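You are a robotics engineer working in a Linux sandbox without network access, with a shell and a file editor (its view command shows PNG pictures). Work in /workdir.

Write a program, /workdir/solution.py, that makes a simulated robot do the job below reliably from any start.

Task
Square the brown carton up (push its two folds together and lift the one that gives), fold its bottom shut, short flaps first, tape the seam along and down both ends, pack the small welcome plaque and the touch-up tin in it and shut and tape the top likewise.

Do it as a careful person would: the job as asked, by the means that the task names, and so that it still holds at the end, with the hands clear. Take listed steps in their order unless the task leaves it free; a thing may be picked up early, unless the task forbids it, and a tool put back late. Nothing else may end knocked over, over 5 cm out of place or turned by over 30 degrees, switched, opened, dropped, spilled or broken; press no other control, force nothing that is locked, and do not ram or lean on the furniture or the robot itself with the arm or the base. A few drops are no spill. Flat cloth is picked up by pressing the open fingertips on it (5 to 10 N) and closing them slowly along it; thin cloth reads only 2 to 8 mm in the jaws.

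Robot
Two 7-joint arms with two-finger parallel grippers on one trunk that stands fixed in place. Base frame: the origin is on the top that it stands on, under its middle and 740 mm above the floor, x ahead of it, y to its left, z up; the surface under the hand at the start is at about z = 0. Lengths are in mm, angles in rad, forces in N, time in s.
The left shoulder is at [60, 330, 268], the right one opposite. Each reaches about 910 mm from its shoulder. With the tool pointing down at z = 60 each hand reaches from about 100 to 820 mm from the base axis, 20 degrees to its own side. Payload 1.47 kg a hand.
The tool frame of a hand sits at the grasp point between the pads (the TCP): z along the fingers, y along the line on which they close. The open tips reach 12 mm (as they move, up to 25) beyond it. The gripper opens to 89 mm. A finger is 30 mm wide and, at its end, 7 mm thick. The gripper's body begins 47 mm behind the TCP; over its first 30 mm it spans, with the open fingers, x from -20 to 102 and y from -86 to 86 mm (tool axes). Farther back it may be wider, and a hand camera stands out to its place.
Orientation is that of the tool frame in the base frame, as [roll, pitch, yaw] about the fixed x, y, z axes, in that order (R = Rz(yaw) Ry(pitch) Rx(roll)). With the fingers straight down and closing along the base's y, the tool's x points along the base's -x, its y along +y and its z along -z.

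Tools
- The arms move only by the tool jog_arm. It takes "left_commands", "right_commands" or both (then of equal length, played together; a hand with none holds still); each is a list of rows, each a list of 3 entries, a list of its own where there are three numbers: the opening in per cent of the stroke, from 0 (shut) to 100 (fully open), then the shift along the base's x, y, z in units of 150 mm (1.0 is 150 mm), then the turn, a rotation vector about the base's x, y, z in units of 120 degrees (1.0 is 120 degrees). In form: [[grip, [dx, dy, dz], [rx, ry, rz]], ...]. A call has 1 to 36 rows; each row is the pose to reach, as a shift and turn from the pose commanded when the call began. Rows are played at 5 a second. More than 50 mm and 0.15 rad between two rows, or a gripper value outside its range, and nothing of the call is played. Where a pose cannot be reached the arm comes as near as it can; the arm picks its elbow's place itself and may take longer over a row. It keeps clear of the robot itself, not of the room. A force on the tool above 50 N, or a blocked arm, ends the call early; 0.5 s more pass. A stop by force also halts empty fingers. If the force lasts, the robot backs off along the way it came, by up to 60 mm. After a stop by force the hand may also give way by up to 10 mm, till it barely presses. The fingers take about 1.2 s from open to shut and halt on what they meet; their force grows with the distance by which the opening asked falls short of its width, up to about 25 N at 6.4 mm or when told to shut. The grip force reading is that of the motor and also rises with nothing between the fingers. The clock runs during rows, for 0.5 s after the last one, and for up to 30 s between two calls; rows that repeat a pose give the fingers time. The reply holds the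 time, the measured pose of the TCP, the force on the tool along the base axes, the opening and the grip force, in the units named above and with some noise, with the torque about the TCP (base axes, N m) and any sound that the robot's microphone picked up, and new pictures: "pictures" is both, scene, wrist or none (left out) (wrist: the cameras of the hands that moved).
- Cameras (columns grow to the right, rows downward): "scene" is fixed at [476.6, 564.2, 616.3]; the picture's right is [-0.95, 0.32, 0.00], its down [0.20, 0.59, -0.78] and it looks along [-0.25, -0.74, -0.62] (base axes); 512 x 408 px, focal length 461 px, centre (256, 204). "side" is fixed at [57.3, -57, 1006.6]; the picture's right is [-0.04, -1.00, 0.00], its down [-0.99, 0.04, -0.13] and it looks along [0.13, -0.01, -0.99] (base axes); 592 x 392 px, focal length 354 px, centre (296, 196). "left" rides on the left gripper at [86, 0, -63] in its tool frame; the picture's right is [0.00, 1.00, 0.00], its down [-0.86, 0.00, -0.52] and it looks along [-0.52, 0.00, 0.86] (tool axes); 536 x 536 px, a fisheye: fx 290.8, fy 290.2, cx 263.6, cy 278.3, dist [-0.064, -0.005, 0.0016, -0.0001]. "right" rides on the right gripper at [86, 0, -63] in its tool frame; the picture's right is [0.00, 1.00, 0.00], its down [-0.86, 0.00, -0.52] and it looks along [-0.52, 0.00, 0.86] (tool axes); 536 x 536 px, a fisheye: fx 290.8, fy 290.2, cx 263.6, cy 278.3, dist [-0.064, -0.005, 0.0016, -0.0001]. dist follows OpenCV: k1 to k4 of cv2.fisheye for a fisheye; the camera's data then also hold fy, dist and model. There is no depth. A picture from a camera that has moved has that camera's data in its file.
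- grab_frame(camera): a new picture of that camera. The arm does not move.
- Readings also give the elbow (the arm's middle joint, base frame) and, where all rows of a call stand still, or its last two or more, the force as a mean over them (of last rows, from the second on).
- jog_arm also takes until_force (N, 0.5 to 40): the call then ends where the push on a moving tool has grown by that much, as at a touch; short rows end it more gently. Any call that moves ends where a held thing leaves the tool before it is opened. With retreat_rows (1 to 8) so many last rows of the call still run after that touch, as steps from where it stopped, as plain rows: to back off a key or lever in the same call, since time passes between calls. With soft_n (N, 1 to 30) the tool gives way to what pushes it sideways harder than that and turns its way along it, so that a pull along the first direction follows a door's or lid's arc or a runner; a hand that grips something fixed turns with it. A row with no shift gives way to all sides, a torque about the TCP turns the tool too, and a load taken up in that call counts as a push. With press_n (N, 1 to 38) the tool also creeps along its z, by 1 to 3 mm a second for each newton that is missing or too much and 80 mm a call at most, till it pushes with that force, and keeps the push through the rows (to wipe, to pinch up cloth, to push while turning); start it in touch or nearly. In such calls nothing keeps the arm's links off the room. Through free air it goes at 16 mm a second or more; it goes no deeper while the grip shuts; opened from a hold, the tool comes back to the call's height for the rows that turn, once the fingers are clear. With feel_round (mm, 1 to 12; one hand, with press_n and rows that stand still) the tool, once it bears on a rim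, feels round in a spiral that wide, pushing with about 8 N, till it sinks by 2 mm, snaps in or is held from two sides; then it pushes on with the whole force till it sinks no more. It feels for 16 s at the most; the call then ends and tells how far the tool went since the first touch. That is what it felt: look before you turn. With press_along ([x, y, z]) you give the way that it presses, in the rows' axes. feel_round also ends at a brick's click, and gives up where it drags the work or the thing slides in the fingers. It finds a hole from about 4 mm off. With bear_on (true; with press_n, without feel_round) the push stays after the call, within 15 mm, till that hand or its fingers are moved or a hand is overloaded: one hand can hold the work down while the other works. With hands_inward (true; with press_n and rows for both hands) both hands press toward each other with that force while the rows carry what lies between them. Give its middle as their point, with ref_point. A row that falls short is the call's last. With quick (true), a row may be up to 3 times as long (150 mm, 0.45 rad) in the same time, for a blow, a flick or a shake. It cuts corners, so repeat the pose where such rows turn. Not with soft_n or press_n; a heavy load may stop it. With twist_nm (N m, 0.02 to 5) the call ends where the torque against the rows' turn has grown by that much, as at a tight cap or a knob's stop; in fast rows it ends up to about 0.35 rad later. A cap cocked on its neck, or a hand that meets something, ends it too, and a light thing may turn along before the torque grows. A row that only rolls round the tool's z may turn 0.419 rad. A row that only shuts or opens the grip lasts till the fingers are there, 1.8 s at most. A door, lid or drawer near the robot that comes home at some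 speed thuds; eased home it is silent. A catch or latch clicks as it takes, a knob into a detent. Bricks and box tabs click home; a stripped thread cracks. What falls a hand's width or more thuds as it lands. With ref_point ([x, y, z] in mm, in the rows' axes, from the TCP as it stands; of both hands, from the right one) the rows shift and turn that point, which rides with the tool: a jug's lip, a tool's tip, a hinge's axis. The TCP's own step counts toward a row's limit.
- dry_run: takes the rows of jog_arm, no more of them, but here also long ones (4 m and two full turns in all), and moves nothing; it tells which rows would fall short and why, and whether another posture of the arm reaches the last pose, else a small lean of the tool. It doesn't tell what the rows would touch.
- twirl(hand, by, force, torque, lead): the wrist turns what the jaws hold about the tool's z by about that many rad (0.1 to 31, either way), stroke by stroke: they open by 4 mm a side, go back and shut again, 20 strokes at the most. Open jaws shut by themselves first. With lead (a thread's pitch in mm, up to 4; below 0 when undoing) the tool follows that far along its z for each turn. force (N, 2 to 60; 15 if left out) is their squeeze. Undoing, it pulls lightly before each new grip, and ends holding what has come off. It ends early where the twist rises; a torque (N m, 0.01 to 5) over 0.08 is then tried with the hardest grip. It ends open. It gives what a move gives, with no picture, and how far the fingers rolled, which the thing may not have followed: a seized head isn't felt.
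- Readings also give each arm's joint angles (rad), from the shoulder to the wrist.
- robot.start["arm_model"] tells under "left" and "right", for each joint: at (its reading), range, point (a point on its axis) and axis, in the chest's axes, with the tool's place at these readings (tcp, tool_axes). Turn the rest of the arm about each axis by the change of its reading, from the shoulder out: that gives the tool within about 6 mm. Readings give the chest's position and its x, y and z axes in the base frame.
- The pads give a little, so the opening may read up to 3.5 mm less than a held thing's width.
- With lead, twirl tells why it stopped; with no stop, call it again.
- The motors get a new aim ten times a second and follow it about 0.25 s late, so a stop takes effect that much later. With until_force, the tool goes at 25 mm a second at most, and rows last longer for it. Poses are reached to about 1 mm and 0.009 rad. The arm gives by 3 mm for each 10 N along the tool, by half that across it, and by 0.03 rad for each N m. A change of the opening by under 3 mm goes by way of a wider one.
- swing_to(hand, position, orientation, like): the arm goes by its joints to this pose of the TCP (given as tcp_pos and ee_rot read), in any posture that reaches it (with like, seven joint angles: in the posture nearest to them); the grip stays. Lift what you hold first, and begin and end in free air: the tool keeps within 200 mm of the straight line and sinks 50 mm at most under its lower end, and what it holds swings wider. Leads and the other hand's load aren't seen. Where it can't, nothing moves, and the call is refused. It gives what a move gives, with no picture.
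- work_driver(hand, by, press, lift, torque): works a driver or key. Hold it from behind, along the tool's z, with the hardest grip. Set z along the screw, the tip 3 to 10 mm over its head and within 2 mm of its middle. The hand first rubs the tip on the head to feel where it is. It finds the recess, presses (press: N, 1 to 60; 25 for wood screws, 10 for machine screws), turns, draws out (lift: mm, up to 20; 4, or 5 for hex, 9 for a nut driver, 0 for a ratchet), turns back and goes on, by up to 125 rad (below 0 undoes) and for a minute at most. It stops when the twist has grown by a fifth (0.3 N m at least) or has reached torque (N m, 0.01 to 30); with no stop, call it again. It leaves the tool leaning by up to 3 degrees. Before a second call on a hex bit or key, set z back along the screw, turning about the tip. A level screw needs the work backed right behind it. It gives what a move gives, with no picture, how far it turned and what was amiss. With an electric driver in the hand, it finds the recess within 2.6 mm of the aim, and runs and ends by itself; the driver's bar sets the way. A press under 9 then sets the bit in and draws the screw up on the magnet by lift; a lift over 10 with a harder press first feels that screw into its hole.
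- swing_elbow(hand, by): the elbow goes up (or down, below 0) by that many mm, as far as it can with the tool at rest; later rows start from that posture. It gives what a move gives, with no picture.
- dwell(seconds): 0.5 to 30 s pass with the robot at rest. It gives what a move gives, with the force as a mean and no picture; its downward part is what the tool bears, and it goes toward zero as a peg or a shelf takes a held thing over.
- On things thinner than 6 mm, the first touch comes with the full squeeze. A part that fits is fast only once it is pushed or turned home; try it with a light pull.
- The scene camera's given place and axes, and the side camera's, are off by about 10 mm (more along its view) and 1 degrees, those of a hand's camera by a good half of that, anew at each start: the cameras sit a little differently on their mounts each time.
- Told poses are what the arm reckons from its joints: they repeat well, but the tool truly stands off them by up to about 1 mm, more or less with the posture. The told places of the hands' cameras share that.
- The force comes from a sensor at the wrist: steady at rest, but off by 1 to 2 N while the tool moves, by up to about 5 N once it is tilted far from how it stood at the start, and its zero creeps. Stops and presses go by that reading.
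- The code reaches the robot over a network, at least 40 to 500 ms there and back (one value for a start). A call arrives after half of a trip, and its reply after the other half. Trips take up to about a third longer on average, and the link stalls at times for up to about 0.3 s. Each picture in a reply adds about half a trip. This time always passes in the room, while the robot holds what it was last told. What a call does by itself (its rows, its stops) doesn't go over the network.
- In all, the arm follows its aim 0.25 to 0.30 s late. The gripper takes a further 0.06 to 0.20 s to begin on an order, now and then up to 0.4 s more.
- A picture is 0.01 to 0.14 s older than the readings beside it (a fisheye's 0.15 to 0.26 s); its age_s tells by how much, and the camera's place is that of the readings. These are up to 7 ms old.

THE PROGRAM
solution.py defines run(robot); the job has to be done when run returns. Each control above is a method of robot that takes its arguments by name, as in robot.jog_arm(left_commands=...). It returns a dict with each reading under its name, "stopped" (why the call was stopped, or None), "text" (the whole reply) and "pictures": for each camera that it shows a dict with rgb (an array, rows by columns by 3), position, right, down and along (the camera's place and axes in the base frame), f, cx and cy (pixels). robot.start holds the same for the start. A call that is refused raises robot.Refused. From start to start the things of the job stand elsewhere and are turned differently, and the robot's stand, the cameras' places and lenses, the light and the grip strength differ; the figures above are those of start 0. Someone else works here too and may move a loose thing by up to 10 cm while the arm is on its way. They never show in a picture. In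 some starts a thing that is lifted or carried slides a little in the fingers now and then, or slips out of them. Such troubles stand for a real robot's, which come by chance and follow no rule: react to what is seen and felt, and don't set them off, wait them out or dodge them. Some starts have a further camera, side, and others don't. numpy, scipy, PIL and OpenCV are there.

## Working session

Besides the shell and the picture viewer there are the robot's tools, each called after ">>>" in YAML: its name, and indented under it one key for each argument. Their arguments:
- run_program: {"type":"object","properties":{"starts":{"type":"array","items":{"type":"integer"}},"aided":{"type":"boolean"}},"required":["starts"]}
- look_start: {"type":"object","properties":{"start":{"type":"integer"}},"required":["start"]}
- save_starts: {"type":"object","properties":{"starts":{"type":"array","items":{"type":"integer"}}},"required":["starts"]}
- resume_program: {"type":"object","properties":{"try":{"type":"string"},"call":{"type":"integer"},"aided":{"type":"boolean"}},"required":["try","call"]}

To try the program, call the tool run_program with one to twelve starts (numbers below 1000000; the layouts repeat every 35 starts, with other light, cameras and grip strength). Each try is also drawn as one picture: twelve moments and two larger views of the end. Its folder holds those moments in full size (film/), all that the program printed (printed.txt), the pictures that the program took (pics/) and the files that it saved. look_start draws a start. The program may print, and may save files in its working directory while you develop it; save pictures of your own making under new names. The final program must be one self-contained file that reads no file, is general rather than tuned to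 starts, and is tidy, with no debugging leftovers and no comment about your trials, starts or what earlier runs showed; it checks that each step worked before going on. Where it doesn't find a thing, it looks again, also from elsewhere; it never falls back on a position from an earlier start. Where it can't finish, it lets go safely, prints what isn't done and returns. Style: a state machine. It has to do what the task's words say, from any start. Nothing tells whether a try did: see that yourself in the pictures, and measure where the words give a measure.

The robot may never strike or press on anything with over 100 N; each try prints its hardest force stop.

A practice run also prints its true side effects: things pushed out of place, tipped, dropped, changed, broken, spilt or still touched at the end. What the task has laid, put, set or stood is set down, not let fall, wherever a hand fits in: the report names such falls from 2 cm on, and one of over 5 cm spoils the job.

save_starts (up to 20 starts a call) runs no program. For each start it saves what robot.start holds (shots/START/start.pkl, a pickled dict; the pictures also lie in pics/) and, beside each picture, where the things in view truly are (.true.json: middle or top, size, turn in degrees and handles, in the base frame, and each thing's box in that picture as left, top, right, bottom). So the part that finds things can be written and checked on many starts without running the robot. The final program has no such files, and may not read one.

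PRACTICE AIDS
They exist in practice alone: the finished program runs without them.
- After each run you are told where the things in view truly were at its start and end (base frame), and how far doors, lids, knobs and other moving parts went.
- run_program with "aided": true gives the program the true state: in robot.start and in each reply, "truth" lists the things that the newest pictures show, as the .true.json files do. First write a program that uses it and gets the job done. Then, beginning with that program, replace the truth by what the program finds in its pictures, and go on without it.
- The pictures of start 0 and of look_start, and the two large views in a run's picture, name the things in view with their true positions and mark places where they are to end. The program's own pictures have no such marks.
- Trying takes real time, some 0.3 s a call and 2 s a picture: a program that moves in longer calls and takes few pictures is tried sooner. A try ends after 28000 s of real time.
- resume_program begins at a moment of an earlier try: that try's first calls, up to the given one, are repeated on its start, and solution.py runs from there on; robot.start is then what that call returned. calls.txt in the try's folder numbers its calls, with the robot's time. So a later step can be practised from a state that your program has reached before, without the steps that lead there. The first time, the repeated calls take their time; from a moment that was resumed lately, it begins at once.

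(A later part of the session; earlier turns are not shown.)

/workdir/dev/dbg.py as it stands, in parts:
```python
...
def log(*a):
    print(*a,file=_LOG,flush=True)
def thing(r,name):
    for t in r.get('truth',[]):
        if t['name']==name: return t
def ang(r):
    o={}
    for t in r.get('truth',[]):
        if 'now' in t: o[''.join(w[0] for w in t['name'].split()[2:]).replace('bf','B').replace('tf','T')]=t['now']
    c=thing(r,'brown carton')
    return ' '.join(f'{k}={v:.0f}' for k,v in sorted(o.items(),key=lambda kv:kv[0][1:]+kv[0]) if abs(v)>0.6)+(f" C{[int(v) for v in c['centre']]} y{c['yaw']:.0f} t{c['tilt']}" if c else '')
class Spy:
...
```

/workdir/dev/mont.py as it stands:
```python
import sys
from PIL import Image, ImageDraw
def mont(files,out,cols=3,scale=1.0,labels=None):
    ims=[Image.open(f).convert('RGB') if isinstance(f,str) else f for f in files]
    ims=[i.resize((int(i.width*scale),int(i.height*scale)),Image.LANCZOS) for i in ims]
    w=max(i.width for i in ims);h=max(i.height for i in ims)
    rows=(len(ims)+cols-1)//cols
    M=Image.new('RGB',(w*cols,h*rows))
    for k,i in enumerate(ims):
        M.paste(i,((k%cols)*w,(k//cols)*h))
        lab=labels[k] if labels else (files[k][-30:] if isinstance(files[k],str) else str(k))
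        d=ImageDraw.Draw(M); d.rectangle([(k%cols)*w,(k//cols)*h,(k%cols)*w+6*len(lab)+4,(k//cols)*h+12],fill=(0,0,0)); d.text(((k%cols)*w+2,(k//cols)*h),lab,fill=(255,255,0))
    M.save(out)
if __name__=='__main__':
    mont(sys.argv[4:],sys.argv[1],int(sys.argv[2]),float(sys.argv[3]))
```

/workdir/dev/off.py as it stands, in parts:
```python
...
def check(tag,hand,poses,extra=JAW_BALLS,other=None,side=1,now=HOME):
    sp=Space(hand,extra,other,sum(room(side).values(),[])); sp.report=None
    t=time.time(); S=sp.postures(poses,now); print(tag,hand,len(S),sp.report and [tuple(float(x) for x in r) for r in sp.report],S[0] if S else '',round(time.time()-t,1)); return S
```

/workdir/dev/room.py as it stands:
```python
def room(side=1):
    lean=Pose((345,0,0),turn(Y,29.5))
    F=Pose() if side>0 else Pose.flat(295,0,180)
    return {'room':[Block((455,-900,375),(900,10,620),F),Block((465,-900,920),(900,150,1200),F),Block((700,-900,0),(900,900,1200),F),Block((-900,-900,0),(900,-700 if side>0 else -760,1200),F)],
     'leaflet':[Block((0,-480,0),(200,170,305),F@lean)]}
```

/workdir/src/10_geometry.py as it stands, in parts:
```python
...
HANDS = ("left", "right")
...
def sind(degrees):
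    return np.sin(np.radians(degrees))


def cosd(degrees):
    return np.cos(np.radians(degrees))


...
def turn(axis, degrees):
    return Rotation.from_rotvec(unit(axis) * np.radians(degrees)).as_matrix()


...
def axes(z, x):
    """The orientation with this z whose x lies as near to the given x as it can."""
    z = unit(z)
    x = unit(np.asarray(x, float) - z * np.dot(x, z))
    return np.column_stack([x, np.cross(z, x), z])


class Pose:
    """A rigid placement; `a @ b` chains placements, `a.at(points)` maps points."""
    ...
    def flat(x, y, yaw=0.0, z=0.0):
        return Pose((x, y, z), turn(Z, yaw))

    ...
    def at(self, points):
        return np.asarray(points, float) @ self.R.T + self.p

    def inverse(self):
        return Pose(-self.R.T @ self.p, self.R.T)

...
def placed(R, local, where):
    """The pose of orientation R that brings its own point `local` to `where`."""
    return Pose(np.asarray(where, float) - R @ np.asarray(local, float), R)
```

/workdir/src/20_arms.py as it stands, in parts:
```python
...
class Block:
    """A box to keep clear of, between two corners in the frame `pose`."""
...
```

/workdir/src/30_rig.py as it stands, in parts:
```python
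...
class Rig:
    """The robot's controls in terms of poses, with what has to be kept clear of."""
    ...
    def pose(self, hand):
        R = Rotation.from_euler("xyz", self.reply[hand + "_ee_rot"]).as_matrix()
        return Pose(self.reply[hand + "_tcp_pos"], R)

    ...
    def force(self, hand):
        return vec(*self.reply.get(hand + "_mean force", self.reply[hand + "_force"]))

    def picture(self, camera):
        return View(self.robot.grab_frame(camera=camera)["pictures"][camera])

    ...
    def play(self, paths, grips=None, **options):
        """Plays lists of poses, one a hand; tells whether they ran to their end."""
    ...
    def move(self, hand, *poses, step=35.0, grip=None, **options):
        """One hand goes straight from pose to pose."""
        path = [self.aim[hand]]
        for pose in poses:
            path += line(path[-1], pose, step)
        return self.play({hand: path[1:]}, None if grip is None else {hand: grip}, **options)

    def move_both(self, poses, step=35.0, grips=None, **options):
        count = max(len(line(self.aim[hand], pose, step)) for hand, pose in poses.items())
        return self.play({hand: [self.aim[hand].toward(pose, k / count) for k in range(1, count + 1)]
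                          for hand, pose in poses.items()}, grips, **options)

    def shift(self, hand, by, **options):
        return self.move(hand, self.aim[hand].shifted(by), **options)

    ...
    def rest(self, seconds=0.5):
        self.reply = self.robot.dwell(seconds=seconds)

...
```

```bash
cd /workdir && cat src/20_arms.py src/40_view.py dev/dbg.py dev/e3.py dev/room.py dev/b.sh dev/l.sh dev/v.py dev/off.py
```

```text
# ---------------------------------------------------------------- the arms' shape and reach

LOW = vec(-3.054, -2.024, -3.054, -0.052, -3.054, -1.658, -3.054)
HIGH = vec(3.054, 2.059, 3.054, 3.159, 3.054, 3.106, 3.054)
LINKS = ((0, 0, 268), (-90, 0, 0), (90, 0, 293), (90, 52.5, 0),
         (90, 77.5, 342.5), (90, 0, 0), (-90, 76, 247))      # twist, length, offset
# Balls that cover an arm: link, centre in that link's frame, radius.
BALLS = np.array([
    (0, 0, 0, -45, 58), (0, 0, 45, -10, 58), (1, 0, -20, 85, 55), (1, 0, -85, 65, 58),
    (1, 0, -150, 15, 56), (2, 5, 0, -85, 52), (2, 40, 0, -20, 58), (2, 52, -45, 0, 52),
    (3, 10, -10, 75, 52), (3, 50, -60, 55, 55), (3, 77, -115, 10, 52),
    (4, 0, 0, -175, 48), (4, 0, 15, -120, 48), (4, 0, 55, -70, 42), (4, 0, 65, 0, 48),
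    (5, 0, 0, 0, 48), (5, 40, 0, 0, 52), (6, 0, 0, -250, 44), (6, 0, 0, -205, 44),
    (6, 0, 0, -160, 46), (6, 0, 22, -115, 40), (6, 0, -22, -115, 40), (6, 0, 26, -70, 34),
    (6, 0, -26, -70, 34), (6, -42, 0, -98, 27), (6, 52, 0, -103, 16), (6, 88, 0, -78, 22),
    (6, 0, 0, -20, 22), (6, 0, 0, 8, 17)], float)
JAW_BALLS = np.array([(0, 66, -62, 22), (0, -66, -62, 22), (0, 50, -25, 18), (0, -50, -25, 18),
                      (0, 48, -3, 15), (0, -48, -3, 15)], float)
CAMERA = Pose((86, 0, -63), turn(Y, -31.1))     # z: its view; x: up in its picture


def joint_signs(hand):
    """The left arm is the mirror image of the right one."""
    return vec(-SIDE[hand], 1, -SIDE[hand], -1, -SIDE[hand], 1, -SIDE[hand])


def link_frames(hand, q):
    """Origins (n, 7, 3) and axes (n, 7, 3, 3) of the links; the last is the tool."""
    angles = np.atleast_2d(q) * joint_signs(hand) + vec(0, 0, 0, np.pi, 0, 0, 0)
    count = len(angles)
    origins, frames = np.empty((count, 7, 3)), np.empty((count, 7, 3, 3))
    p = np.tile(vec(60, 330 * SIDE[hand], 0), (count, 1))
    x, y, z = (np.tile(axis, (count, 1)) for axis in (X, Y, Z))
    cosines, sines = np.cos(angles), np.sin(angles)
    for k, (twist, length, offset) in enumerate(LINKS):
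        if twist:
            y, z = (z, -y) if twist > 0 else (-z, y)
        p = p + length * x + offset * z
        c, s = cosines[:, k, None], sines[:, k, None]
        x, y = c * x + s * y, c * y - s * x
        origins[:, k] = p
        frames[:, k, :, 0], frames[:, k, :, 1], frames[:, k, :, 2] = x, y, z
    return origins, frames


def tool_pose(hand, q):
    origins, frames = link_frames(hand, q)
    return Pose(origins[0, 6], frames[0, 6])


def reach(hand, pose, q, rounds=6, ease=0.0):
    """Moves each posture in q to the tool pose; gives them and which got there."""
    q = np.atleast_2d(q).astype(float)
    for k in range(rounds + 1):
        origins, frames = link_frames(hand, q)
        error = np.hstack([(pose.p - origins[:, 6]) / 300,
                           rotvec(pose.R @ frames[:, 6].transpose(0, 2, 1))])
        there = norm(error) < 2e-3
        if k == rounds or (there.all() and not ease):
            return q, there
        spin = frames[..., 2] * joint_signs(hand)[:, None]
        slope = np.concatenate([np.cross(spin, origins[:, 6:] - origins) / 300, spin], 2)
        jacobian = slope.transpose(0, 2, 1)
        inverse = slope @ np.linalg.inv(jacobian @ slope + 1e-3 * np.eye(6))
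        step = inverse @ error[..., None]
        if ease and k < rounds - 5:
            strain = ((2 * q - HIGH - LOW) / (HIGH - LOW)) ** 5
            step -= ease * (np.eye(7) - inverse @ jacobian) @ strain[..., None]
        step = step[..., 0]
        step *= np.minimum(1, 0.5 / (np.abs(step).max(1, keepdims=True) + 1e-9))
        q = np.clip(q + step, LOW, HIGH)


def joint_room(q):
    return np.minimum(q - LOW, HIGH - q).min(-1)


def arm_balls(hand, q, extra):
    """Centres (n, m, 3), radii and links of an arm's balls with `extra` ones on its tool."""
    balls = np.vstack([BALLS, np.column_stack([np.full(len(extra), 6), extra])])
    links = balls[:, 0].astype(int)
    if hand == "left":
        balls[np.isin(links, (0, 2, 4)), 2] *= -1
        balls[np.isin(links, (1, 3, 5)), 3] *= -1
    origins, frames = link_frames(hand, q)
    centres = origins[:, links] + np.einsum("nmij,mj->nmi", frames[:, links], balls[:, 1:4])
    return centres, balls[:, 4], links


class Block:
    """A box to keep clear of, between two corners in the frame `pose`."""

    def __init__(self, corner, opposite, pose=Pose()):
        corner, opposite = vec(*corner), vec(*opposite)
        self.to_local = (pose @ Pose((corner + opposite) / 2)).inverse()
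        self.half = np.abs(opposite - corner) / 2

    def distance(self, points):
        over = np.abs(self.to_local.at(points)) - self.half
        return norm(np.maximum(over, 0)) + np.minimum(over.max(-1), 0)


MAST = [Block((-110, -32, 0), (65, 32, 118)), Block((-130, -70, 720), (45, 70, 900))]


def post_distance(points, x, y, height, radius):
    above = np.maximum(points[..., 2] - height, 0)
    return np.sqrt((points[..., 0] - x) ** 2 + (points[..., 1] - y) ** 2 + above ** 2) - radius


def ball_gaps(centres, radii, other_centres, other_radii):
    apart = norm(centres[:, :, None] - other_centres[:, None])
    return (apart - radii[:, None] - other_radii).min((1, 2))


class Space:
    """The free space of one arm: what it carries, the other arm and the room."""

    def __init__(self, hand, extra, other, blocks):
        self.hand, self.extra, self.other, self.blocks = hand, extra, other, blocks

    def clearance(self, q):
        centres, radii, links = arm_balls(self.hand, q, self.extra)
        side = SIDE[self.hand]
        gaps = [post_distance(centres, 0, 0, 1200, 28), post_distance(centres, 0, 0, 30, 52),
                post_distance(centres, 60, -330 * side, 200, 58)]
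        gaps += [block.distance(centres) for block in MAST + self.blocks]
        least = (np.min(gaps, 0) - radii)[:, links > 0].min(1)
        far = links >= 4
        own_foot = post_distance(centres[:, far], 60, 330 * side, 200, 58) - radii[far]
        least = np.minimum(least, own_foot.min(1))
        bulky = radii > 21
        least = np.minimum(least, (centres[:, bulky, 2] - radii[bulky]).min(1) + 20)
        wrist = np.arange(len(links)) >= 13
        for outer, inner in ((wrist, links <= 1), (links == 6, (links == 2) | (links == 3))):
            least = np.minimum(least, 15 + ball_gaps(centres[:, outer], radii[outer],
                                                     centres[:, inner], radii[inner]))
        if self.other is not None:
            least = np.minimum(least, ball_gaps(centres[:, links > 1], radii[links > 1], *self.other))
        return least

    def postures(self, poses, now, seeds=40):
        """Postures at the first of the poses from which the arm follows them all, best first."""
        random = np.random.default_rng(0)
        q = np.vstack([now, now + random.normal(0, 0.5, (seeds // 4, 7)),
                       random.uniform(LOW, HIGH, (seeds, 7)) * 0.8])
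        q, there = reach(self.hand, poses[0], np.clip(q, LOW, HIGH), rounds=35, ease=0.15)
        first = q = q[there]
        if not len(q):
            return []
        room, clear, haste = joint_room(q), self.clearance(q), np.zeros(len(q))
        for start, end in zip(poses, poses[1:]):
            for pose in line(start, end, 25, 0.12):
                moved, there = reach(self.hand, pose, q)
                haste = np.maximum(haste, np.abs(moved - q).max(1))
                q = moved
                room = np.where(there, np.minimum(room, joint_room(q)), -1)
                clear = np.minimum(clear, self.clearance(q))
        merit = (4 * np.minimum(room, 0.45) + np.minimum(clear, 45) / 20 - 3 * np.maximum(haste - 0.2, 0)
                 - 0.2 * norm(first - now))
        usable = (room > 0.06) & (clear > 0) & (haste < 0.7)
        self.report = [(round(room[k], 2), round(clear[k]), round(haste[k], 2)) for k in np.argsort(-merit)[:2]]
        return [first[k] for k in np.argsort(-merit) if usable[k]]

    def way(self, start, end):
        """Postures that lead from start to end by straight, free stretches; or None."""
        needs = np.minimum(self.clearance(np.array([start, end])) - 2, 22)

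        def free(a, b):
            q = np.linspace(a, b, int(np.abs(b - a).max() / 0.05) + 2)
            need = np.minimum(22, np.minimum(needs[0] + 40 * norm(q - start), needs[1] + 40 * norm(q - end)))
            return (self.clearance(q) >= need).all()

        if free(start, end):
            return [end]
        random = np.random.default_rng(1)
        trees = [[start]], [[end]]
        for attempt in range(700):
            spread = 0.3 + attempt / 250
            aim = start + random.random() * (end - start) + random.normal(0, spread, 7)
            aim = np.clip(aim, LOW + 0.15, HIGH - 0.15)
            if self.clearance(aim)[0] < 25:
                continue
            joined = []
            for tree in trees:
                nearest = sorted(tree, key=lambda path: norm(path[-1] - aim) + 0.3 * len(path))[:2]
                path = next((path for path in nearest if free(path[-1], aim)), None)
                if path is not None:
                    tree.append(path + [aim])
                    joined.append(path)
            if len(joined) == 2:
                path, short = joined[0][1:] + [aim] + joined[1][::-1], [start]
                while path:
                    k = next(k for k in range(len(path) - 1, -1, -1) if k == 0 or free(short[-1], path[k]))
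                    short.append(path[k])
                    path = path[k + 1:]
                return short[1:]
        return None


# ---------------------------------------------------------------- pictures

class View:
    """A picture with its camera."""

    def __init__(self, picture):
        self.rgb = np.asarray(picture["rgb"], np.uint8)
        self.eye = vec(*picture["position"])
        self.axes = np.array([picture["right"], picture["down"], picture["along"]], float)
        self.centre = vec(picture["cx"], picture["cy"])
        self.focal = vec(picture["f"], picture.get("fy", picture["f"]))
        self.bend = picture["dist"] if picture.get("model") == "fisheye" else None



# ---- development only
import time as _time, pickle
np.set_printoptions(precision=2,suppress=True,linewidth=200)
_LOG=open('log.txt','w')
def log(*a):
    print(*a,file=_LOG,flush=True)
def thing(r,name):
    for t in r.get('truth',[]):
        if t['name']==name: return t
def ang(r):
    o={}
    for t in r.get('truth',[]):
        if 'now' in t: o[''.join(w[0] for w in t['name'].split()[2:]).replace('bf','B').replace('tf','T')]=t['now']
    c=thing(r,'brown carton')
    return ' '.join(f'{k}={v:.0f}' for k,v in sorted(o.items(),key=lambda kv:kv[0][1:]+kv[0]) if abs(v)>0.6)+(f" C{[int(v) for v in c['centre']]} y{c['yaw']:.0f} t{c['tilt']}" if c else '')
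class Spy:
    def __init__(s,robot): s._r=robot; s.start=robot.start; s.Refused=robot.Refused; s.n=0; s.last=robot.start
    def __getattr__(s,name):
        def f(**kw):
            s.n+=1
            try: r=getattr(s._r,name)(**kw)
            except s.Refused as e:
                log(s.n,name,'REFUSED',e); raise
            s.last=r
            if 'clock' not in r or 'left_tcp_pos' not in r: log(s.n,name,kw.get('camera',''),'' if name=='grab_frame' else r['text'][:200]); return r
            hs=[h for h in HANDS if h+'_commands' in kw or kw.get('hand')==h] or HANDS
            ex=[l for l in r['text'].split('\n') if not l.startswith(('left_','right_','chest','clock','stops so','truth')) and 'joints allow' not in l and 'picture' not in l]
            ex=' !! '+' | '.join(ex).replace('the force on the tool changed by as much as was asked; the commanded pose now lies on the row\'s line, as far along as the tool got','touch') if ex else ''
            log(s.n,name[:5],r['clock'],*[f"{h[0].upper()}{[round(v) for v in r[h+'_tcp_pos']]} F{[round(v,1) for v in r.get(h+'_mean force',r[h+'_force'])]} w{r[h+'_gripper_width']:.0f}".replace(', ',',') for h in hs],ang(r).replace(', ',','),ex,'##',*[r[h+'_joint angles'] for h in hs],*[r[h+'_wrist_torque'] for h in hs])
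            return r
        return f
def run(robot):
    rig=Rig(Spy(robot)); L,Rr=HANDS; rig.blocks=room(); rig.blocks['low']=[Block((-100,-900,-10),(900,900,50))]
    def carton():
        c=thing(rig.reply,'brown carton'); return Pose.flat(*c['centre'][:2],c['yaw']+90)
    C=carton(); D=axes(-Z,Y); rig.grip[Rr]=0
    R=turn(Y,25)@axes([0,sind(5),-cosd(5)],-Y)
    DL=axes([0,-sind(15),-cosd(15)],Y); DR=turn(Y,15)@axes([0,sind(15),-cosd(15)],-Y)
    def hands(C,z): return {L:C@placed(DL,(15,0,25),(35,100,z[0])),Rr:C@placed(DR,(15,0,25),(35,-110,z[1]))}
    rig.move(L,hands(C,(40,40))[L],grip=0)
    rig.move_both(hands(C,(25,25))); rig.move_both(hands(C,(2,6)),step=5); rig.rest()
    for k in range(1,4): rig.move_both(hands(C.toward(Pose.flat(213,3,0),k/3),(2,6)),step=8)
    rig.move_both(hands(Pose.flat(213,3,0),(30,30)))
    C=carton()
    def left(t,z,y=121): return C@placed(axes([0,-sind(t),-cosd(t)],Y),(-15,0,25),(0,y,z))
    def right(y,z): return C@placed(R,(-15,0,25),(0,y,z))
    rig.move(L,left(5,30,135),left(5,4,135),left(5,4),grip=0)
    rig.move(Rr,right(-310,30),right(-310,6.5)); rig.move(Rr,right(-280,6.5),step=2,until_force=5)
    y0=(C.inverse()@rig.pose(Rr)).at((-15,0,25))[1]; log('y0',y0)
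    for a in range(10,91,10):
        T=(a-8,a-6,a-4,a-2,a)
        rig.play({Rr:[right(y0+2+170*(1-cosd(t)),6.5+170*(sind(t)-sind(2))-min(t,40)/4) for t in T],L:[left(5+max(0,t-40)*.5,4+max(0,t-40)*.25) for t in T]})
    rig.picture('scene')
    rig.shift(Rr,-10*Y,step=3); rig.shift(Rr,-20*Y,step=5); rig.shift(Rr,(0,-40,-15),step=5); rig.rest(3)
def room(side=1):
    lean=Pose((345,0,0),turn(Y,29.5))
    F=Pose() if side>0 else Pose.flat(295,0,180)
    return {'room':[Block((455,-900,375),(900,10,620),F),Block((465,-900,920),(900,150,1200),F),Block((700,-900,0),(900,900,1200),F),Block((-900,-900,0),(900,-700 if side>0 else -760,1200),F)],
     'leaflet':[Block((0,-480,0),(200,170,305),F@lean)]}
#!/bin/bash
cd /workdir; cat src/[1-8]*.py dev/dbg.py "$@" > solution.py; python3 -m py_compile solution.py; date
#!/bin/bash
d=$(ls -d /workdir/runs/* | tail -1); date; echo $d; sed 's/ *##.*//' $d/log.txt | tail -n ${1:-60}
import sys,glob; sys.path.insert(0,'/workdir/dev')
from mont import mont; from cam import *
# v.py run pattern cols scale [first last]
run=sorted(glob.glob(f'/workdir/runs/{sys.argv[1]}*'))[-1] if sys.argv[1]!='-' else sorted(glob.glob('/workdir/runs/*'))[-1]
fs=sorted(f for p in sys.argv[2].split(',') for f in glob.glob(f'{run}/pics/*{p}*.png') if '/000_' not in f)
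if len(sys.argv)>5: fs=fs[int(sys.argv[5]):int(sys.argv[6]) if len(sys.argv)>6 else None]
ims=[]
for f in fs:
    c=load(f); im=Image.fromarray((255*(c['rgb']/255)**.8).astype(np.uint8))
    if c['down'][2]>0.1: im=im.rotate(180)
    ims.append(im)
mont(ims,'/tmp/a.png',int(sys.argv[3]),float(sys.argv[4]),[f.split('/')[-1] for f in fs]); print(run,len(fs))
import glob,time,sys
for f in sorted(glob.glob('/workdir/src/[1-8]*.py')): exec(open(f).read())
exec(open('/workdir/dev/room.py').read())
np.set_printoptions(precision=2,suppress=True,linewidth=200)
HOME=vec(0.5,-0.5,0,2.2,0,1.4,-1)
def check(tag,hand,poses,extra=JAW_BALLS,other=None,side=1,now=HOME):
    sp=Space(hand,extra,other,sum(room(side).values(),[])); sp.report=None
    t=time.time(); S=sp.postures(poses,now); print(tag,hand,len(S),sp.report and [tuple(float(x) for x in r) for r in sp.report],S[0] if S else '',round(time.time()-t,1)); return S
```

View /workdir/start0/pics/000_scene.png

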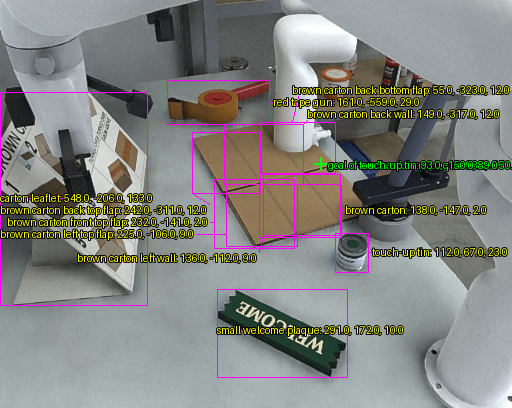

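```bash
cd /workdir && dev/l.sh 50; ls runs/013_start26 runs/013_start26/film; cat runs/013_start26/calls.txt | head -50; cat shots/26/pics/000_scene.true.json | head -c 6000
```

```text
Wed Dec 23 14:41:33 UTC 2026
/workdir/runs/013_start26
1 jog_a 18.6 L[222,40,69] F[-0.6,-0.1,0.5] w0 bw=178 lw=2 C[162,-36,2] y-107 t0
2 jog_a 20.6 L[222,40,54] F[-0.5,0.2,0.2] w0 R[173,-145,52] F[-0.2,-0.3,-0.2] w0 bw=178 lw=2 C[162,-36,2] y-107 t0
3 jog_a 22.4 L[222,40,35] F[-3.6,3.8,15.0] w0 R[174,-146,39] F[-3.1,-1.6,21.0] w0 bw=178 lw=2 C[162,-36,2] y-107 t0
4 dwell 23.6 L[222,40,35] F[-3.8,4.0,15.2] w0 R[174,-146,39] F[-3.1,-1.8,20.8] w0 bw=178 lw=2 C[162,-36,2] y-107 t0
5 jog_a 25.2 L[232,56,35] F[-0.8,-2.6,8.7] w0 R[197,-133,39] F[-9.7,-5.6,22.5] w0 bw=178 lw=2 C[177,-26,2] y-103 t0
6 jog_a 26.8 L[241,73,35] F[-1.0,-2.4,9.4] w0 R[225,-118,39] F[-8.1,-5.3,20.7] w0 bw=178 lw=2 C[193,-13,2] y-98 t0
7 jog_a 28.6 L[250,90,35] F[-0.1,-3.5,8.8] w0 R[252,-100,39] F[-7.4,-5.1,19.9] w0 bw=178 lw=2 C[209,-1,2] y-93 t0
8 jog_a 29.6 L[248,93,59] F[-0.4,0.1,0.3] w0 R[255,-99,58] F[-0.3,0.0,-0.4] w0 bw=178 lw=2 C[210,-1,2] y-92 t0
9 jog_a 31.2 L[214,136,29] F[-0.4,0.3,0.4] w0 bw=178 lw=2 C[210,-1,2] y-92 t0
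10 jog_a 33.6 R[209,-328,28] F[-0.7,0.6,-0.9] w0 bw=178 lw=2 C[210,-2,2] y-92 t0
11 jog_a 37.1 R[210,-306,28] F[-0.9,0.0,-0.8] w0 bw=178 lw=2 C[210,1,2] y-92 t0  !! stopped in row 14 (right hand): touch
y0 -287.5466304931928
12 jog_a 38.9 L[213,139,28] F[-0.1,4.6,1.8] w0 R[209,-304,49] F[-1.2,-4.5,-1.1] w0 bw=178 lw=2 C[209,2,8] y-93 t3
13 jog_a 41.5 L[214,137,28] F[-0.4,0.1,0.0] w0 R[209,-294,76] F[-0.8,0.6,-0.9] w0 bB=1 fB=1 lB=-1 bw=178 lw=2 C[209,0,2] y-93 t0
14 jog_a 43.4 L[214,137,28] F[-0.4,0.1,0.0] w0 R[209,-282,100] F[-1.1,0.7,-0.7] w0 bB=1 fB=1 lB=-1 bw=178 lw=2 C[209,0,2] y-93 t0
15 jog_a 45.2 L[214,137,28] F[-0.4,0.2,0.0] w0 R[210,-265,122] F[-1.0,0.5,-1.0] w0 bB=1 fB=1 lB=-1 bw=178 lw=2 C[209,0,2] y-93 t0
16 jog_a 47.0 L[214,139,28] F[-0.4,0.1,0.2] w0 R[210,-244,143] F[-1.0,0.7,-1.1] w0 bB=1 fB=1 lB=-1 bw=178 lw=2 C[209,0,2] y-93 t0
17 jog_a 49.6 L[214,141,29] F[-0.4,-0.1,0.2] w0 R[211,-220,160] F[-1.0,0.5,-0.9] w0 bB=1 fB=1 lB=-1 bw=178 lw=2 C[209,0,2] y-93 t0
18 jog_a 51.5 L[214,143,30] F[-0.5,0.0,0.2] w0 R[212,-193,172] F[-0.9,0.6,-1.0] w0 bB=1 fB=1 lB=-1 bw=178 lw=2 C[209,0,2] y-93 t0
19 jog_a 53.6 L[214,144,30] F[-0.2,0.0,0.2] w0 R[213,-164,180] F[-0.9,0.6,-1.0] w0 bB=1 fB=1 lB=-1 bw=178 lw=2 C[209,0,2] y-93 t0
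20 jog_a 55.5 L[214,145,31] F[-0.2,0.0,0.2] w0 R[214,-135,182] F[-1.0,0.5,-0.8] w0 bB=1 fB=1 lB=-1 bw=178 lw=2 C[209,0,2] y-93 t0
21 grab_frame scene 
22 jog_a 57.4 R[214,-145,182] F[-0.9,0.7,-0.9] w0 bB=1 fB=1 lB=-1 bw=178 lw=2 C[209,0,2] y-93 t0
23 jog_a 59.0 R[214,-165,182] F[-1.0,0.6,-0.9] w0 bB=1 fB=1 lB=-1 bw=178 lw=2 C[209,0,2] y-93 t0
24 jog_a 61.6 R[214,-205,167] F[-1.1,0.6,-0.9] w0 bB=1 fB=1 lB=-1 bw=178 lw=2 C[209,0,2] y-93 t0
25 dwell 65.4 L[214,145,31] F[-0.1,0.1,-0.0] w0 R[214,-205,167] F[-1.1,0.6,-0.9] w0 bB=1 fB=1 lB=-1 bw=178 lw=2 C[209,0,2] y-93 t0
runs/013_start26:
calls.txt
film
film.png
log.txt
pics
printed.txt
solution.py

runs/013_start26/film:
00_0s.png
01_7s.png
02_14s.png
03_21s.png
04_27s.png
05_34s.png
06_39s.png
07_45s.png
08_51s.png
09_56s.png
10_62s.png
11_65s.png
1 2.2 s jog_arm
2 4.6 s swing_to
3 6.8 s swing_to
4 8.8 s swing_to
5 11.3 s swing_to
6 14.1 s swing_to
7 15.8 s swing_to
8 18.6 s jog_arm
9 20.6 s jog_arm
10 22.4 s jog_arm
11 23.6 s dwell
12 25.2 s jog_arm
13 26.8 s jog_arm
14 28.6 s jog_arm
15 29.6 s jog_arm
16 31.2 s jog_arm
17 33.6 s jog_arm
18 37.1 s jog_arm
19 38.9 s jog_arm
20 41.5 s jog_arm
21 43.4 s jog_arm
22 45.2 s jog_arm
23 47.0 s jog_arm
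24 49.6 s jog_arm
25 51.5 s jog_arm
26 53.6 s jog_arm
27 55.5 s jog_arm
28 55.7 s grab_frame
29 57.4 s jog_arm
30 59.0 s jog_arm
31 61.6 s jog_arm
32 65.4 s dwell
{"time_s": 0.0, "things": [{"name": "brown carton", "centre": [162.0, -36.0, 2.0], "size": [240.0, 101.0, 4.0], "yaw": -107.0, "tilt": 0, "foot_top_z": [0.0, 4.0]}, {"name": "small welcome plaque", "centre": [323.0, 339.0, 10.0], "size": [200.0, 52.0, 19.0], "yaw": 109.0, "tilt": 0, "foot_top_z": [0.0, 19.0], "box": [95, 242, 142, 282]}, {"name": "brown carton inside", "top": [119.0, -23.0, 89.0], "size": [228.0, 158.0], "yaw": -107.0}, {"name": "touch-up tin", "centre": [169.0, 210.0, 23.0], "size": [51.0, 51.0, 46.0], "yaw": 101.0, "tilt": 0, "foot_top_z": [0.0, 46.0], "box": [207, 253, 232, 285]}, {"name": "carton leaflet", "centre": [552.0, -96.0, 133.0], "size": [420.0, 193.0, 265.0], "yaw": -73.0, "tilt": 0, "foot_top_z": [0.0, 265.0], "box": [211, 54, 327, 199]}, {"name": "brown carton left top flap", "centre": [258.0, -29.0, 9.0], "handles": [[291.0, -39.0, 9.0]], "moves": "turns", "axis": [0.29, 0.96, -0.03], "pivot": [217.0, -16.0, 9.0], "now": 0.0, "shut_open": [90.0, 0.0], "box": [256, 203, 329, 234]}, {"name": "brown carton front top flap", "centre": [251.0, -63.0, 2.0], "handles": [[285.0, -74.0, 2.0]], "moves": "turns", "axis": [-0.29, -0.96, 0.0], "pivot": [210.0, -51.0, 2.0], "now": 0.0, "shut_open": [90.0, 0.0], "box": [256, 205, 330, 233]}, {"name": "brown carton left wall", "centre": [172.0, -2.0, 9.0], "moves": "turns", "axis": [-0.96, 0.29, 0.0], "pivot": [147.0, -84.0, 10.0], "now": 2.0, "shut_open": [90.0, 0.0], "box": [262, 224, 335, 262]}, {"name": "brown carton back top flap", "centre": [201.0, -226.0, 12.0], "handles": [[235.0, -236.0, 12.0]], "moves": "turns", "axis": [0.29, 0.96, 0.0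], "pivot": [160.0, -213.0, 12.0], "now": 0.0, "shut_open": [90.0, 0.0], "box": [320, 192, 418, 222]}, {"name": "brown carton left bottom flap", "centre": [86.0, 24.0, 9.0], "handles": [[45.0, 8.0, 10.0]], "moves": "turns", "axis": [-0.29, -0.96, 0.03], "pivot": [127.0, 11.0, 9.0], "now": 0.0, "shut_open": [90.0, 0.0], "box": [272, 252, 335, 290]}, {"name": "brown carton front bottom flap", "centre": [72.0, -8.0, 2.0], "handles": [[50.0, 39.0, 2.0]], "moves": "turns", "axis": [0.29, 0.96, 0.0], "pivot": [113.0, -21.0, 2.0], "now": 0.0, "shut_open": [90.0, 0.0], "box": [273, 266, 323, 293]}, {"name": "brown carton back wall", "centre": [112.0, -198.0, 12.0], "moves": "turns", "axis": [-0.96, 0.29, 0.0], "pivot": [76.0, -313.0, 10.0], "now": 178.0, "shut_open": [90.0, 0.0], "box": [329, 211, 438, 246]}]}
```

```bash
cd /workdir && cat > dev/e3.py <<'EOF'
def run(robot):
    rig=Rig(Spy(robot)); L,Rr=HANDS; rig.blocks=room(); rig.blocks['low']=[Block((-100,-900,-10),(900,900,50))]
    def carton():
        c=thing(rig.reply,'brown carton'); return Pose.flat(*c['centre'][:2],c['yaw']+90)
    C=carton(); rig.grip[Rr]=0; rig.grip[L]=0
    R=turn(Y,25)@axes([0,sind(5),-cosd(5)],-Y)
    def left(t,z,y=119): return C@placed(axes([0,-sind(t),-cosd(t)],Y),(-15,0,25),(0,y,z))
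    def right(y,z): return C@placed(R,(-15,0,25),(0,y,z))
    y0=(C.inverse()@rig.pose(Rr)).at((-15,0,25))[1]; log('y0',y0)
    for lead in (2,4,6,8):
        rig.move(Rr,right(y0+lead,6.5+lead),step=2)
    for a in range(10,91,10):
        T=[t for t in (a-8,a-6,a-4,a-2,a) if t>4]
        rig.play({Rr:[right(y0+np.interp(t,(10,40),(8,2))+170*(1-cosd(t)),6.5+170*(sind(t)-sind(2))-min(t,40)/4) for t in T],L:[left(5+max(0,t-40)*.5,4+max(0,t-40)*.25) for t in T]})
        if a in(20,50): rig.picture('scene')
    rig.picture('scene')
    rig.shift(Rr,-10*Y,step=3); rig.shift(Rr,-20*Y,step=5); rig.shift(Rr,(0,-40,-15),step=5); rig.rest(3)
    rig.picture('scene')
EOF
dev/b.sh dev/room.py dev/e3.py
```

```text
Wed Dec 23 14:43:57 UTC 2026
```

>>> resume_program:
  try: "013_start26"
  call: 18
  aided: true

```text
start 26: the program crashed; ended at 37 s after 0 calls; force stops 0; side effects: carton right is still touched; carton left is still touched; picture: runs/014_start26/film.png
truly, at the start (base frame, mm): brown carton middle [162.0, -36.0, 2.0], turned -107.0 degrees; small welcome plaque middle [323.0, 339.0, 10.0], turned 109.0 degrees; brown carton inside top [119.0, -23.0, 89.0], turned -107.0 degrees; touch-up tin middle [169.0, 210.0, 23.0], turned 101.0 degrees; carton leaflet middle [552.0, -96.0, 133.0], turned -73.0 degrees; brown carton left top flap middle [258.0, -29.0, 9.0], turned to 0.0 degrees (shut 90.0, open 0.0); brown carton front top flap middle [251.0, -63.0, 2.0], turned to 0.0 degrees (shut 90.0, open 0.0); brown carton left wall middle [172.0, -2.0, 9.0], turned to 2.0 degrees (shut 90.0, open 0.0); brown carton back top flap middle [201.0, -226.0, 12.0], turned to 0.0 degrees (shut 90.0, open 0.0); brown carton left bottom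 flap middle [86.0, 24.0, 9.0], turned to 0.0 degrees (shut 90.0, open 0.0); brown carton front bottom flap middle [72.0, -8.0, 2.0], turned to 0.0 degrees (shut 90.0, open 0.0); brown carton back wall middle [112.0, -198.0, 12.0], turned to 178.0 degrees (shut 90.0, open 0.0)
truly, at the end (base frame, mm): small welcome plaque middle [323.0, 339.0, 10.0], turned 109.0 degrees; brown carton inside top [165.0, 3.0, 89.0], turned -92.0 degrees; touch-up tin middle [169.0, 210.0, 23.0], turned 101.0 degrees; brown carton left wall middle [211.0, 36.0, 9.0], turned to 2.0 degrees (shut 90.0, open 0.0); brown carton right wall middle [201.0, -204.0, 5.0], turned to 2.0 degrees (shut 90.0, open 0.0); brown carton right top flap middle [291.0, -208.0, 5.0], turned to 0.0 degrees (shut 90.0, open 0.0); brown carton left bottom flap middle [122.0, 40.0, 9.0], turned to 0.0 degrees (shut 90.0, open 0.0); brown carton left top flap middle [301.0, 32.0, 9.0], turned to 0.0 degrees (shut 90.0, open 0.0); brown carton back wall middle [203.0, -169.0, 12.0], turned to 178.0 degrees (shut 90.0, open 0.0); brown carton right bottom flap middle [112.0, -200.0, 5.0], turned to -0.0 degrees (shut 90.0, open 0.0); brown carton back top flap middle [297.0, -173.0, 12.0], turned to 0.0 degrees (shut 90.0, open 0.0); brown carton front bottom flap middle [116.0, 5.0, 2.0], turned to 0.0 degrees (shut 90.0, open 0.0); brown carton front top flap middle [304.0, -3.0, 2.0], turned to 0.1 degrees (shut 90.0, open 0.0); brown carton back bottom flap middle [109.0, -165.0, 12.0], turned to 0.0 degrees (shut 90.0, open 0.0); red tape gun middle [153.0, -525.0, 29.0], turned -12.0 degrees; carton leaflet middle [552.0, -96.0, 133.0], turned -73.0 degrees
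truly, parts that move: brown carton left top flap turns from 90 (shut) to 0 (open) degrees: 0 at the start, 0 to 0 on the way, 0 at the end; brown carton front top flap turns from 90 (shut) to 0 (open) degrees: 0 at the start, 0 to 0.1 on the way, 0.1 at the end; brown carton left wall turns from 90 (shut) to 0 (open) degrees: 2 at the start, 2 to 2 on the way, 2 at the end; brown carton back top flap turns from 90 (shut) to 0 (open) degrees: 0 at the start, 0 to 0 on the way, 0 at the end; brown carton left bottom flap turns from 90 (shut) to 0 (open) degrees: 0 at the start, 0 to 0 on the way, 0 at the end; brown carton front bottom flap turns from 90 (shut) to 0 (open) degrees: 0 at the start, 0 to 0 on the way, 0 at the end; brown carton back wall turns from 90 (shut) to 0 (open) degrees: 178 at the start, 178 to 178 on the way, 178 at the end; brown carton right top flap turns from 90 (shut) to 0 (open) degrees: -0 at the start, -0 to 0.1 on the way, 0 at the end
Traceback (most recent call last):
  File "solution.py", line 475, in run
    C=carton(); rig.grip[Rr]=0; rig.grip[L]=0
  File "solution.py", line 474, in carton
    c=thing(rig.reply,'brown carton'); return Pose.flat(*c['centre'][:2],c['yaw']+90)
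                                                         ~^^^^^^^^^^
TypeError: 'NoneType' object is not subscriptable
```

```bash
cd /workdir && dev/l.sh; python3 dev/v.py - scene 2 1.0
```

```text
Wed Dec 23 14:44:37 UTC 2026
/workdir/runs/014_start26Traceback (most recent call last):
  File "/workdir/dev/v.py", line 12, in <module>
    mont(ims,'/tmp/a.png',int(sys.argv[3]),float(sys.argv[4]),[f.split('/')[-1] for f in fs]); print(run,len(fs))
    ~~~~^^^^^^^^^^^^^^^^^^^^^^^^^^^^^^^^^^^^^^^^^^^^^^^^^^^^^^^^^^^^^^^^^^^^^^^^^^^^^^^^^^^^^
  File "/workdir/dev/mont.py", line 6, in mont
    w=max(i.width for i in ims);h=max(i.height for i in ims)
ValueError: max() iterable argument is empty
```

```bash
cd /workdir && cat >> dev/dbg.py <<'EOF'
def flat_carton(rig):
    c=thing(rig.reply,'brown carton')
    if c: return Pose.flat(*c['centre'][:2],c['yaw']+90)
    c=thing(rig.reply,'brown carton inside'); return Pose.flat(*c['top'][:2],c['yaw']+90)@Pose((45,0,0))
def dump(rig):
    for t in rig.reply.get('truth',[]):
        if 'carton' in t['name'] and 'leaflet' not in t['name']: log('   ##',{k:v for k,v in t.items() if k not in('box','moves','shut_open')})
EOF
python3 - <<'EOF'
s=open('/workdir/dev/e3.py').read()
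s=s.replace("""    def carton():
        c=thing(rig.reply,'brown carton'); return Pose.flat(*c['centre'][:2],c['yaw']+90)
    C=carton();""","    C=flat_carton(rig);")+"    dump(rig)\n"
open('/workdir/dev/e3.py','w').write(s)
EOF
dev/b.sh dev/room.py dev/e3.py
```

```text
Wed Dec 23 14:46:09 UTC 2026
```

>>> resume_program:
  try: "013_start26"
  call: 18
  aided: true

```text
start 26: the program ran to its end; ended at 71 s after 21 calls; force stops 0; side effects: none; picture: runs/015_start26/film.png
truly, at the start (base frame, mm): brown carton middle [162.0, -36.0, 2.0], turned -107.0 degrees; small welcome plaque middle [323.0, 339.0, 10.0], turned 109.0 degrees; brown carton inside top [119.0, -23.0, 89.0], turned -107.0 degrees; touch-up tin middle [169.0, 210.0, 23.0], turned 101.0 degrees; carton leaflet middle [552.0, -96.0, 133.0], turned -73.0 degrees; brown carton left top flap middle [258.0, -29.0, 9.0], turned to 0.0 degrees (shut 90.0, open 0.0); brown carton front top flap middle [251.0, -63.0, 2.0], turned to 0.0 degrees (shut 90.0, open 0.0); brown carton left wall middle [172.0, -2.0, 9.0], turned to 2.0 degrees (shut 90.0, open 0.0); brown carton back top flap middle [201.0, -226.0, 12.0], turned to 0.0 degrees (shut 90.0, open 0.0); brown carton left bottom flap middle [86.0, 24.0, 9.0], turned to 0.0 degrees (shut 90.0, open 0.0); brown carton front bottom flap middle [72.0, -8.0, 2.0], turned to 0.0 degrees (shut 90.0, open 0.0); brown carton back wall middle [112.0, -198.0, 12.0], turned to 178.0 degrees (shut 90.0, open 0.0)
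truly, at the end (base frame, mm): brown carton middle [210.0, -2.0, 2.0], turned -93.0 degrees; small welcome plaque middle [323.0, 339.0, 10.0], turned 109.0 degrees; brown carton inside top [166.0, 1.0, 89.0], turned -93.0 degrees; touch-up tin middle [169.0, 210.0, 23.0], turned 101.0 degrees; brown carton left wall middle [212.0, 33.0, 9.0], turned to 2.0 degrees (shut 90.0, open 0.0); brown carton left bottom flap middle [122.0, 38.0, 9.0], turned to -0.1 degrees (shut 90.0, open 0.0); brown carton left top flap middle [302.0, 29.0, 9.0], turned to 0.0 degrees (shut 90.0, open 0.0); brown carton back wall middle [202.0, -171.0, 12.0], turned to 178.0 degrees (shut 90.0, open 0.0); brown carton front bottom flap middle [117.0, 3.0, 2.0], turned to 0.4 degrees (shut 90.0, open 0.0); brown carton back top flap middle [295.0, -176.0, 11.0], turned to 0.1 degrees (shut 90.0, open 0.0); brown carton front top flap middle [304.0, -7.0, 2.0], turned to 0.2 degrees (shut 90.0, open 0.0); brown carton right top flap middle [290.0, -211.0, 5.0], turned to 0.2 degrees (shut 90.0, open 0.0); brown carton back bottom flap middle [108.0, -167.0, 11.0], turned to 0.5 degrees (shut 90.0, open 0.0); brown carton right bottom flap middle [110.0, -202.0, 5.0], turned to -0.1 degrees (shut 90.0, open 0.0); red tape gun middle [153.0, -525.0, 29.0], turned -12.0 degrees; carton leaflet middle [552.0, -96.0, 133.0], turned -73.0 degrees
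truly, parts that move: brown carton left top flap turns from 90 (shut) to 0 (open) degrees: 0 at the start, 0 to 0 on the way, 0 at the end; brown carton front top flap turns from 90 (shut) to 0 (open) degrees: 0 at the start, 0 to 0.2 on the way, 0.2 at the end; brown carton left wall turns from 90 (shut) to 0 (open) degrees: 2 at the start, 2 to 2.1 on the way, 2 at the end; brown carton back top flap turns from 90 (shut) to 0 (open) degrees: 0 at the start, 0 to 0.1 on the way, 0.1 at the end; brown carton left bottom flap turns from 90 (shut) to 0 (open) degrees: 0 at the start, -0.1 to 0 on the way, -0.1 at the end; brown carton front bottom flap turns from 90 (shut) to 0 (open) degrees: 0 at the start, 0 to 0.4 on the way, 0.4 at the end; brown carton back wall turns from 90 (shut) to 0 (open) degrees: 178 at the start, 178 to 178 on the way, 178 at the end; brown carton right wall turns from 90 (shut) to 0 (open) degrees: 2 at the start, 2 to 2 on the way, 2 at the end
```

```bash
cd /workdir && dev/l.sh; python3 dev/v.py - scene 2 1.0
```

```text
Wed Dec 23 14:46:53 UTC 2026
/workdir/runs/015_start26
y0 -289.54873523918604
1 jog_a 38.2 R[209,-305,30] F[-1.0,-2.6,-0.7] w0 bw=178 lw=2 rw=2 C[209,2,2] y-93 t0
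2 jog_a 39.5 R[209,-304,32] F[-1.2,-5.6,-1.2] w0 bw=178 lw=2 rw=2 C[209,3,3] y-93 t0
3 jog_a 40.7 R[209,-303,34] F[-1.1,-7.5,-1.3] w0 bw=178 lw=2 rw=2 C[209,3,3] y-92 t1
4 jog_a 41.9 R[209,-302,36] F[-1.2,-10.2,-1.1] w0 bw=178 lw=2 rw=2 C[209,4,4] y-92 t1
5 jog_a 43.3 L[213,141,27] F[-1.6,12.7,6.0] w0 R[208,-301,50] F[-1.3,-13.1,-0.6] w0 bw=178 lw=2 rw=2 C[209,5,8] y-93 t3
6 jog_a 45.9 L[215,136,27] F[0.0,0.3,0.1] w0 R[209,-290,76] F[-1.0,0.6,-1.0] w0 bw=178 lw=2 rw=2 C[210,-2,2] y-93 t0
7 grab_frame scene 
8 jog_a 48.1 L[215,136,27] F[-0.2,0.3,0.1] w0 R[210,-280,100] F[-0.9,0.5,-1.0] w0 bw=178 lw=2 rw=2 C[210,-2,2] y-93 t0
9 jog_a 49.9 L[215,136,27] F[-0.3,0.3,0.2] w0 R[209,-265,122] F[-0.8,0.4,-1.0] w0 bw=178 lw=2 rw=2 C[210,-2,2] y-93 t0
10 jog_a 51.7 L[215,138,29] F[-0.3,0.3,0.0] w0 R[210,-243,142] F[-1.1,0.6,-0.9] w0 bw=178 lw=2 rw=2 C[210,-2,2] y-93 t0
11 grab_frame scene 
12 jog_a 54.7 L[214,140,29] F[-0.2,0.0,0.0] w0 R[212,-219,160] F[-1.0,0.5,-1.0] w0 bw=178 lw=2 rw=2 C[210,-2,2] y-93 t0
13 jog_a 56.5 L[215,142,30] F[-0.3,0.0,0.1] w0 R[212,-193,172] F[-1.1,0.5,-0.8] w0 bw=178 lw=2 rw=2 C[210,-2,2] y-93 t0
14 jog_a 58.6 L[215,144,30] F[0.0,0.3,-0.2] w0 R[213,-164,180] F[-1.0,0.5,-0.9] w0 bw=178 lw=2 rw=2 C[210,-2,2] y-93 t0
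15 jog_a 60.4 L[215,145,31] F[-0.1,-0.2,0.2] w0 R[214,-135,182] F[-0.8,0.6,-0.8] w0 bw=178 lw=2 rw=2 C[210,-2,2] y-93 t0
16 grab_frame scene 
17 jog_a 62.4 R[214,-145,182] F[-1.1,0.5,-0.8] w0 bw=178 lw=2 rw=2 C[210,-2,2] y-93 t0
18 jog_a 64.0 R[214,-164,182] F[-0.9,0.6,-0.9] w0 bw=178 lw=2 rw=2 C[210,-2,2] y-93 t0
19 jog_a 66.7 R[214,-205,167] F[-1.0,0.6,-0.9] w0 bw=178 lw=2 rw=2 C[210,-2,2] y-93 t0
20 dwell 70.5 L[215,145,31] F[-0.3,0.1,0.0] w0 R[214,-205,167] F[-0.9,0.6,-0.9] w0 bw=178 lw=2 rw=2 C[210,-2,2] y-93 t0
21 grab_frame scene 













/workdir/runs/015_start26 4
```

```bash
cd /workdir && cat > /tmp/o.py <<'EOF'
exec(open('/workdir/dev/off.py').read())
C=Pose.flat(213,0,0)
for t in (12,20):
  for ly in (0,15,30):
    for sx in (1,-1):
        R=turn(Y,ly)@axes([0,sind(t),-cosd(t)],sx*X)
        s=-np.sign(R[1,1])
        P=[C@placed(R,(0,44.4*s,12),(0,-120-170*cosd(a),170*sind(a))) for a in (1,30,60,90,110)]
        check(f't{t} ly{ly} sx{sx}','right',P)
EOF
python3 /tmp/o.py; grep -m3 '' runs/015_start26/log.txt
```

```text
t12 ly0 sx1 right 5 [(0.12, 32.0, 0.11), (0.11, 29.0, 0.11)] [ 1.88 -0.99 -1.32  3.03  1.83 -0.81 -1.35] 0.1
t12 ly0 sx-1 right 4 [(0.22, 12.0, 0.19), (0.15, 12.0, 0.13)] [ 1.94  0.11 -2.08  2.93 -2.32 -0.42 -0.92] 0.0
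t12 ly15 sx1 right 22 [(0.22, 34.0, 0.08), (0.09, 34.0, 0.13)] [ 2.01 -1.21 -1.57  2.76  2.01 -1.03 -1.64] 0.1
t12 ly15 sx-1 right 24 [(0.28, 33.0, 0.17), (0.39, 33.0, 0.39)] [ 1.11  0.51 -1.21  2.72 -2.18 -0.83 -0.97] 0.1
t12 ly30 sx1 right 30 [(0.4, 6.0, 0.08), (0.3, 6.0, 0.09)] [ 1.44 -1.61 -1.7   2.75 -1.15  1.63  1.12] 0.1
t12 ly30 sx-1 right 19 [(0.33, 36.0, 0.11), (0.33, 36.0, 0.12)] [ 1.5  -0.87 -1.65  2.82 -0.73  1.05 -2.38] 0.1
t20 ly0 sx1 right 5 [(0.12, 34.0, 0.11), (0.12, 34.0, 0.11)] [ 1.66 -1.21 -1.35  3.04  1.83 -0.89 -1.58] 0.1
t20 ly0 sx-1 right 6 [(0.19, 3.0, 0.24), (0.13, 3.0, 0.11)] [ 1.8  -0.04 -2.17  2.93 -2.38 -0.43 -1.1 ] 0.0
t20 ly15 sx1 right 19 [(0.4, 34.0, 0.09), (0.09, 34.0, 0.13)] [ 1.83 -1.28 -1.55  2.76  2.04 -1.01 -1.8 ] 0.1
t20 ly15 sx-1 right 25 [(0.42, 27.0, 0.09), (0.35, 27.0, 0.1)] [ 1.84 -1.14 -1.57  2.74  2.13 -0.9   1.25] 0.1
t20 ly30 sx1 right 27 [(0.38, 5.0, 0.12), (0.3, 5.0, 0.09)] [-1.39 -0.82  1.56  2.78  1.08  1.48 -0.75] 0.1
t20 ly30 sx-1 right 18 [(0.31, 38.0, 0.12), (0.31, 36.0, 0.12)] [ 1.38 -0.85 -1.66  2.85 -0.63  0.99 -2.54] 0.1
y0 -289.54873523918604
1 jog_a 38.2 R[209,-305,30] F[-1.0,-2.6,-0.7] w0 bw=178 lw=2 rw=2 C[209,2,2] y-93 t0  ## [2.004, -0.986, -1.751, 2.611, 2.278, -1.035, -0.445] [-0.16, -0.07, 0.04]
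2 jog_a 39.5 R[209,-304,32] F[-1.2,-5.6,-1.2] w0 bw=178 lw=2 rw=2 C[209,3,3] y-93 t0  ## [2.007, -0.984, -1.742, 2.611, 2.285, -1.038, -0.44] [-0.19, -0.1, 0.06]
```

```bash
cd /workdir && cat > dev/e3.py <<'EOF'
def run(robot):
    rig=Rig(Spy(robot)); L,Rr=HANDS; rig.blocks=room(); rig.blocks['low']=[Block((-100,-900,-10),(900,900,50))]
    C=flat_carton(rig); rig.grip[Rr]=0; rig.grip[L]=0
    R=turn(Y,15)@axes([0,sind(15),-cosd(15)],X)
    def left(t,z,y=119): return C@placed(axes([0,-sind(t),-cosd(t)],Y),(-15,0,25),(0,y,z))
    def right(y,z): return C@placed(R,(0,44.4,12),(0,y,z))
    rig.shift(Rr,(0,-10,50)); rig.move(Rr,right(-305,50),grip=100)
    rig.move(L,left(0,1.5))
    rig.move(Rr,right(-305,5)); rig.picture('left'); rig.move(Rr,right(-280,5),step=2,until_force=4)
    y0=(C.inverse()@rig.pose(Rr)).at((0,44.4,12))[1]; log('y0',y0)
    for lead in (4,8,12,15,18,21):
        rig.move_both({Rr:right(y0+lead,5+min(lead,12)),L:left(0,1.5)},step=2)
        if 'bw=178' not in ang(rig.reply) or abs(rig.force(Rr)[1])>38: break
    rig.picture('scene');rig.picture('right'); rig.picture('left')
    for a in range(10,91,10):
        T=[t for t in (a-8,a-6,a-4,a-2,a) if t>6]
        rig.play({Rr:[right(y0+np.interp(t,(10,40),(lead,2))+170*(1-cosd(t)),5+170*(sind(t)-sind(2))-min(t,40)/4) for t in T],L:[left(max(0,t-40)*.6,1.5+max(0,t-40)*.25) for t in T]})
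        if a in(20,): rig.picture('scene')
        if a==30 and 'bw=178' in ang(rig.reply): return
    rig.picture('scene')
    rig.shift(Rr,-10*Y,step=3); rig.shift(Rr,-20*Y,step=5); rig.shift(Rr,(0,-40,0),step=5); rig.rest(3)
    rig.picture('scene'); dump(rig)
EOF
dev/b.sh dev/room.py dev/e3.py
```

```text
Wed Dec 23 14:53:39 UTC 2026
```

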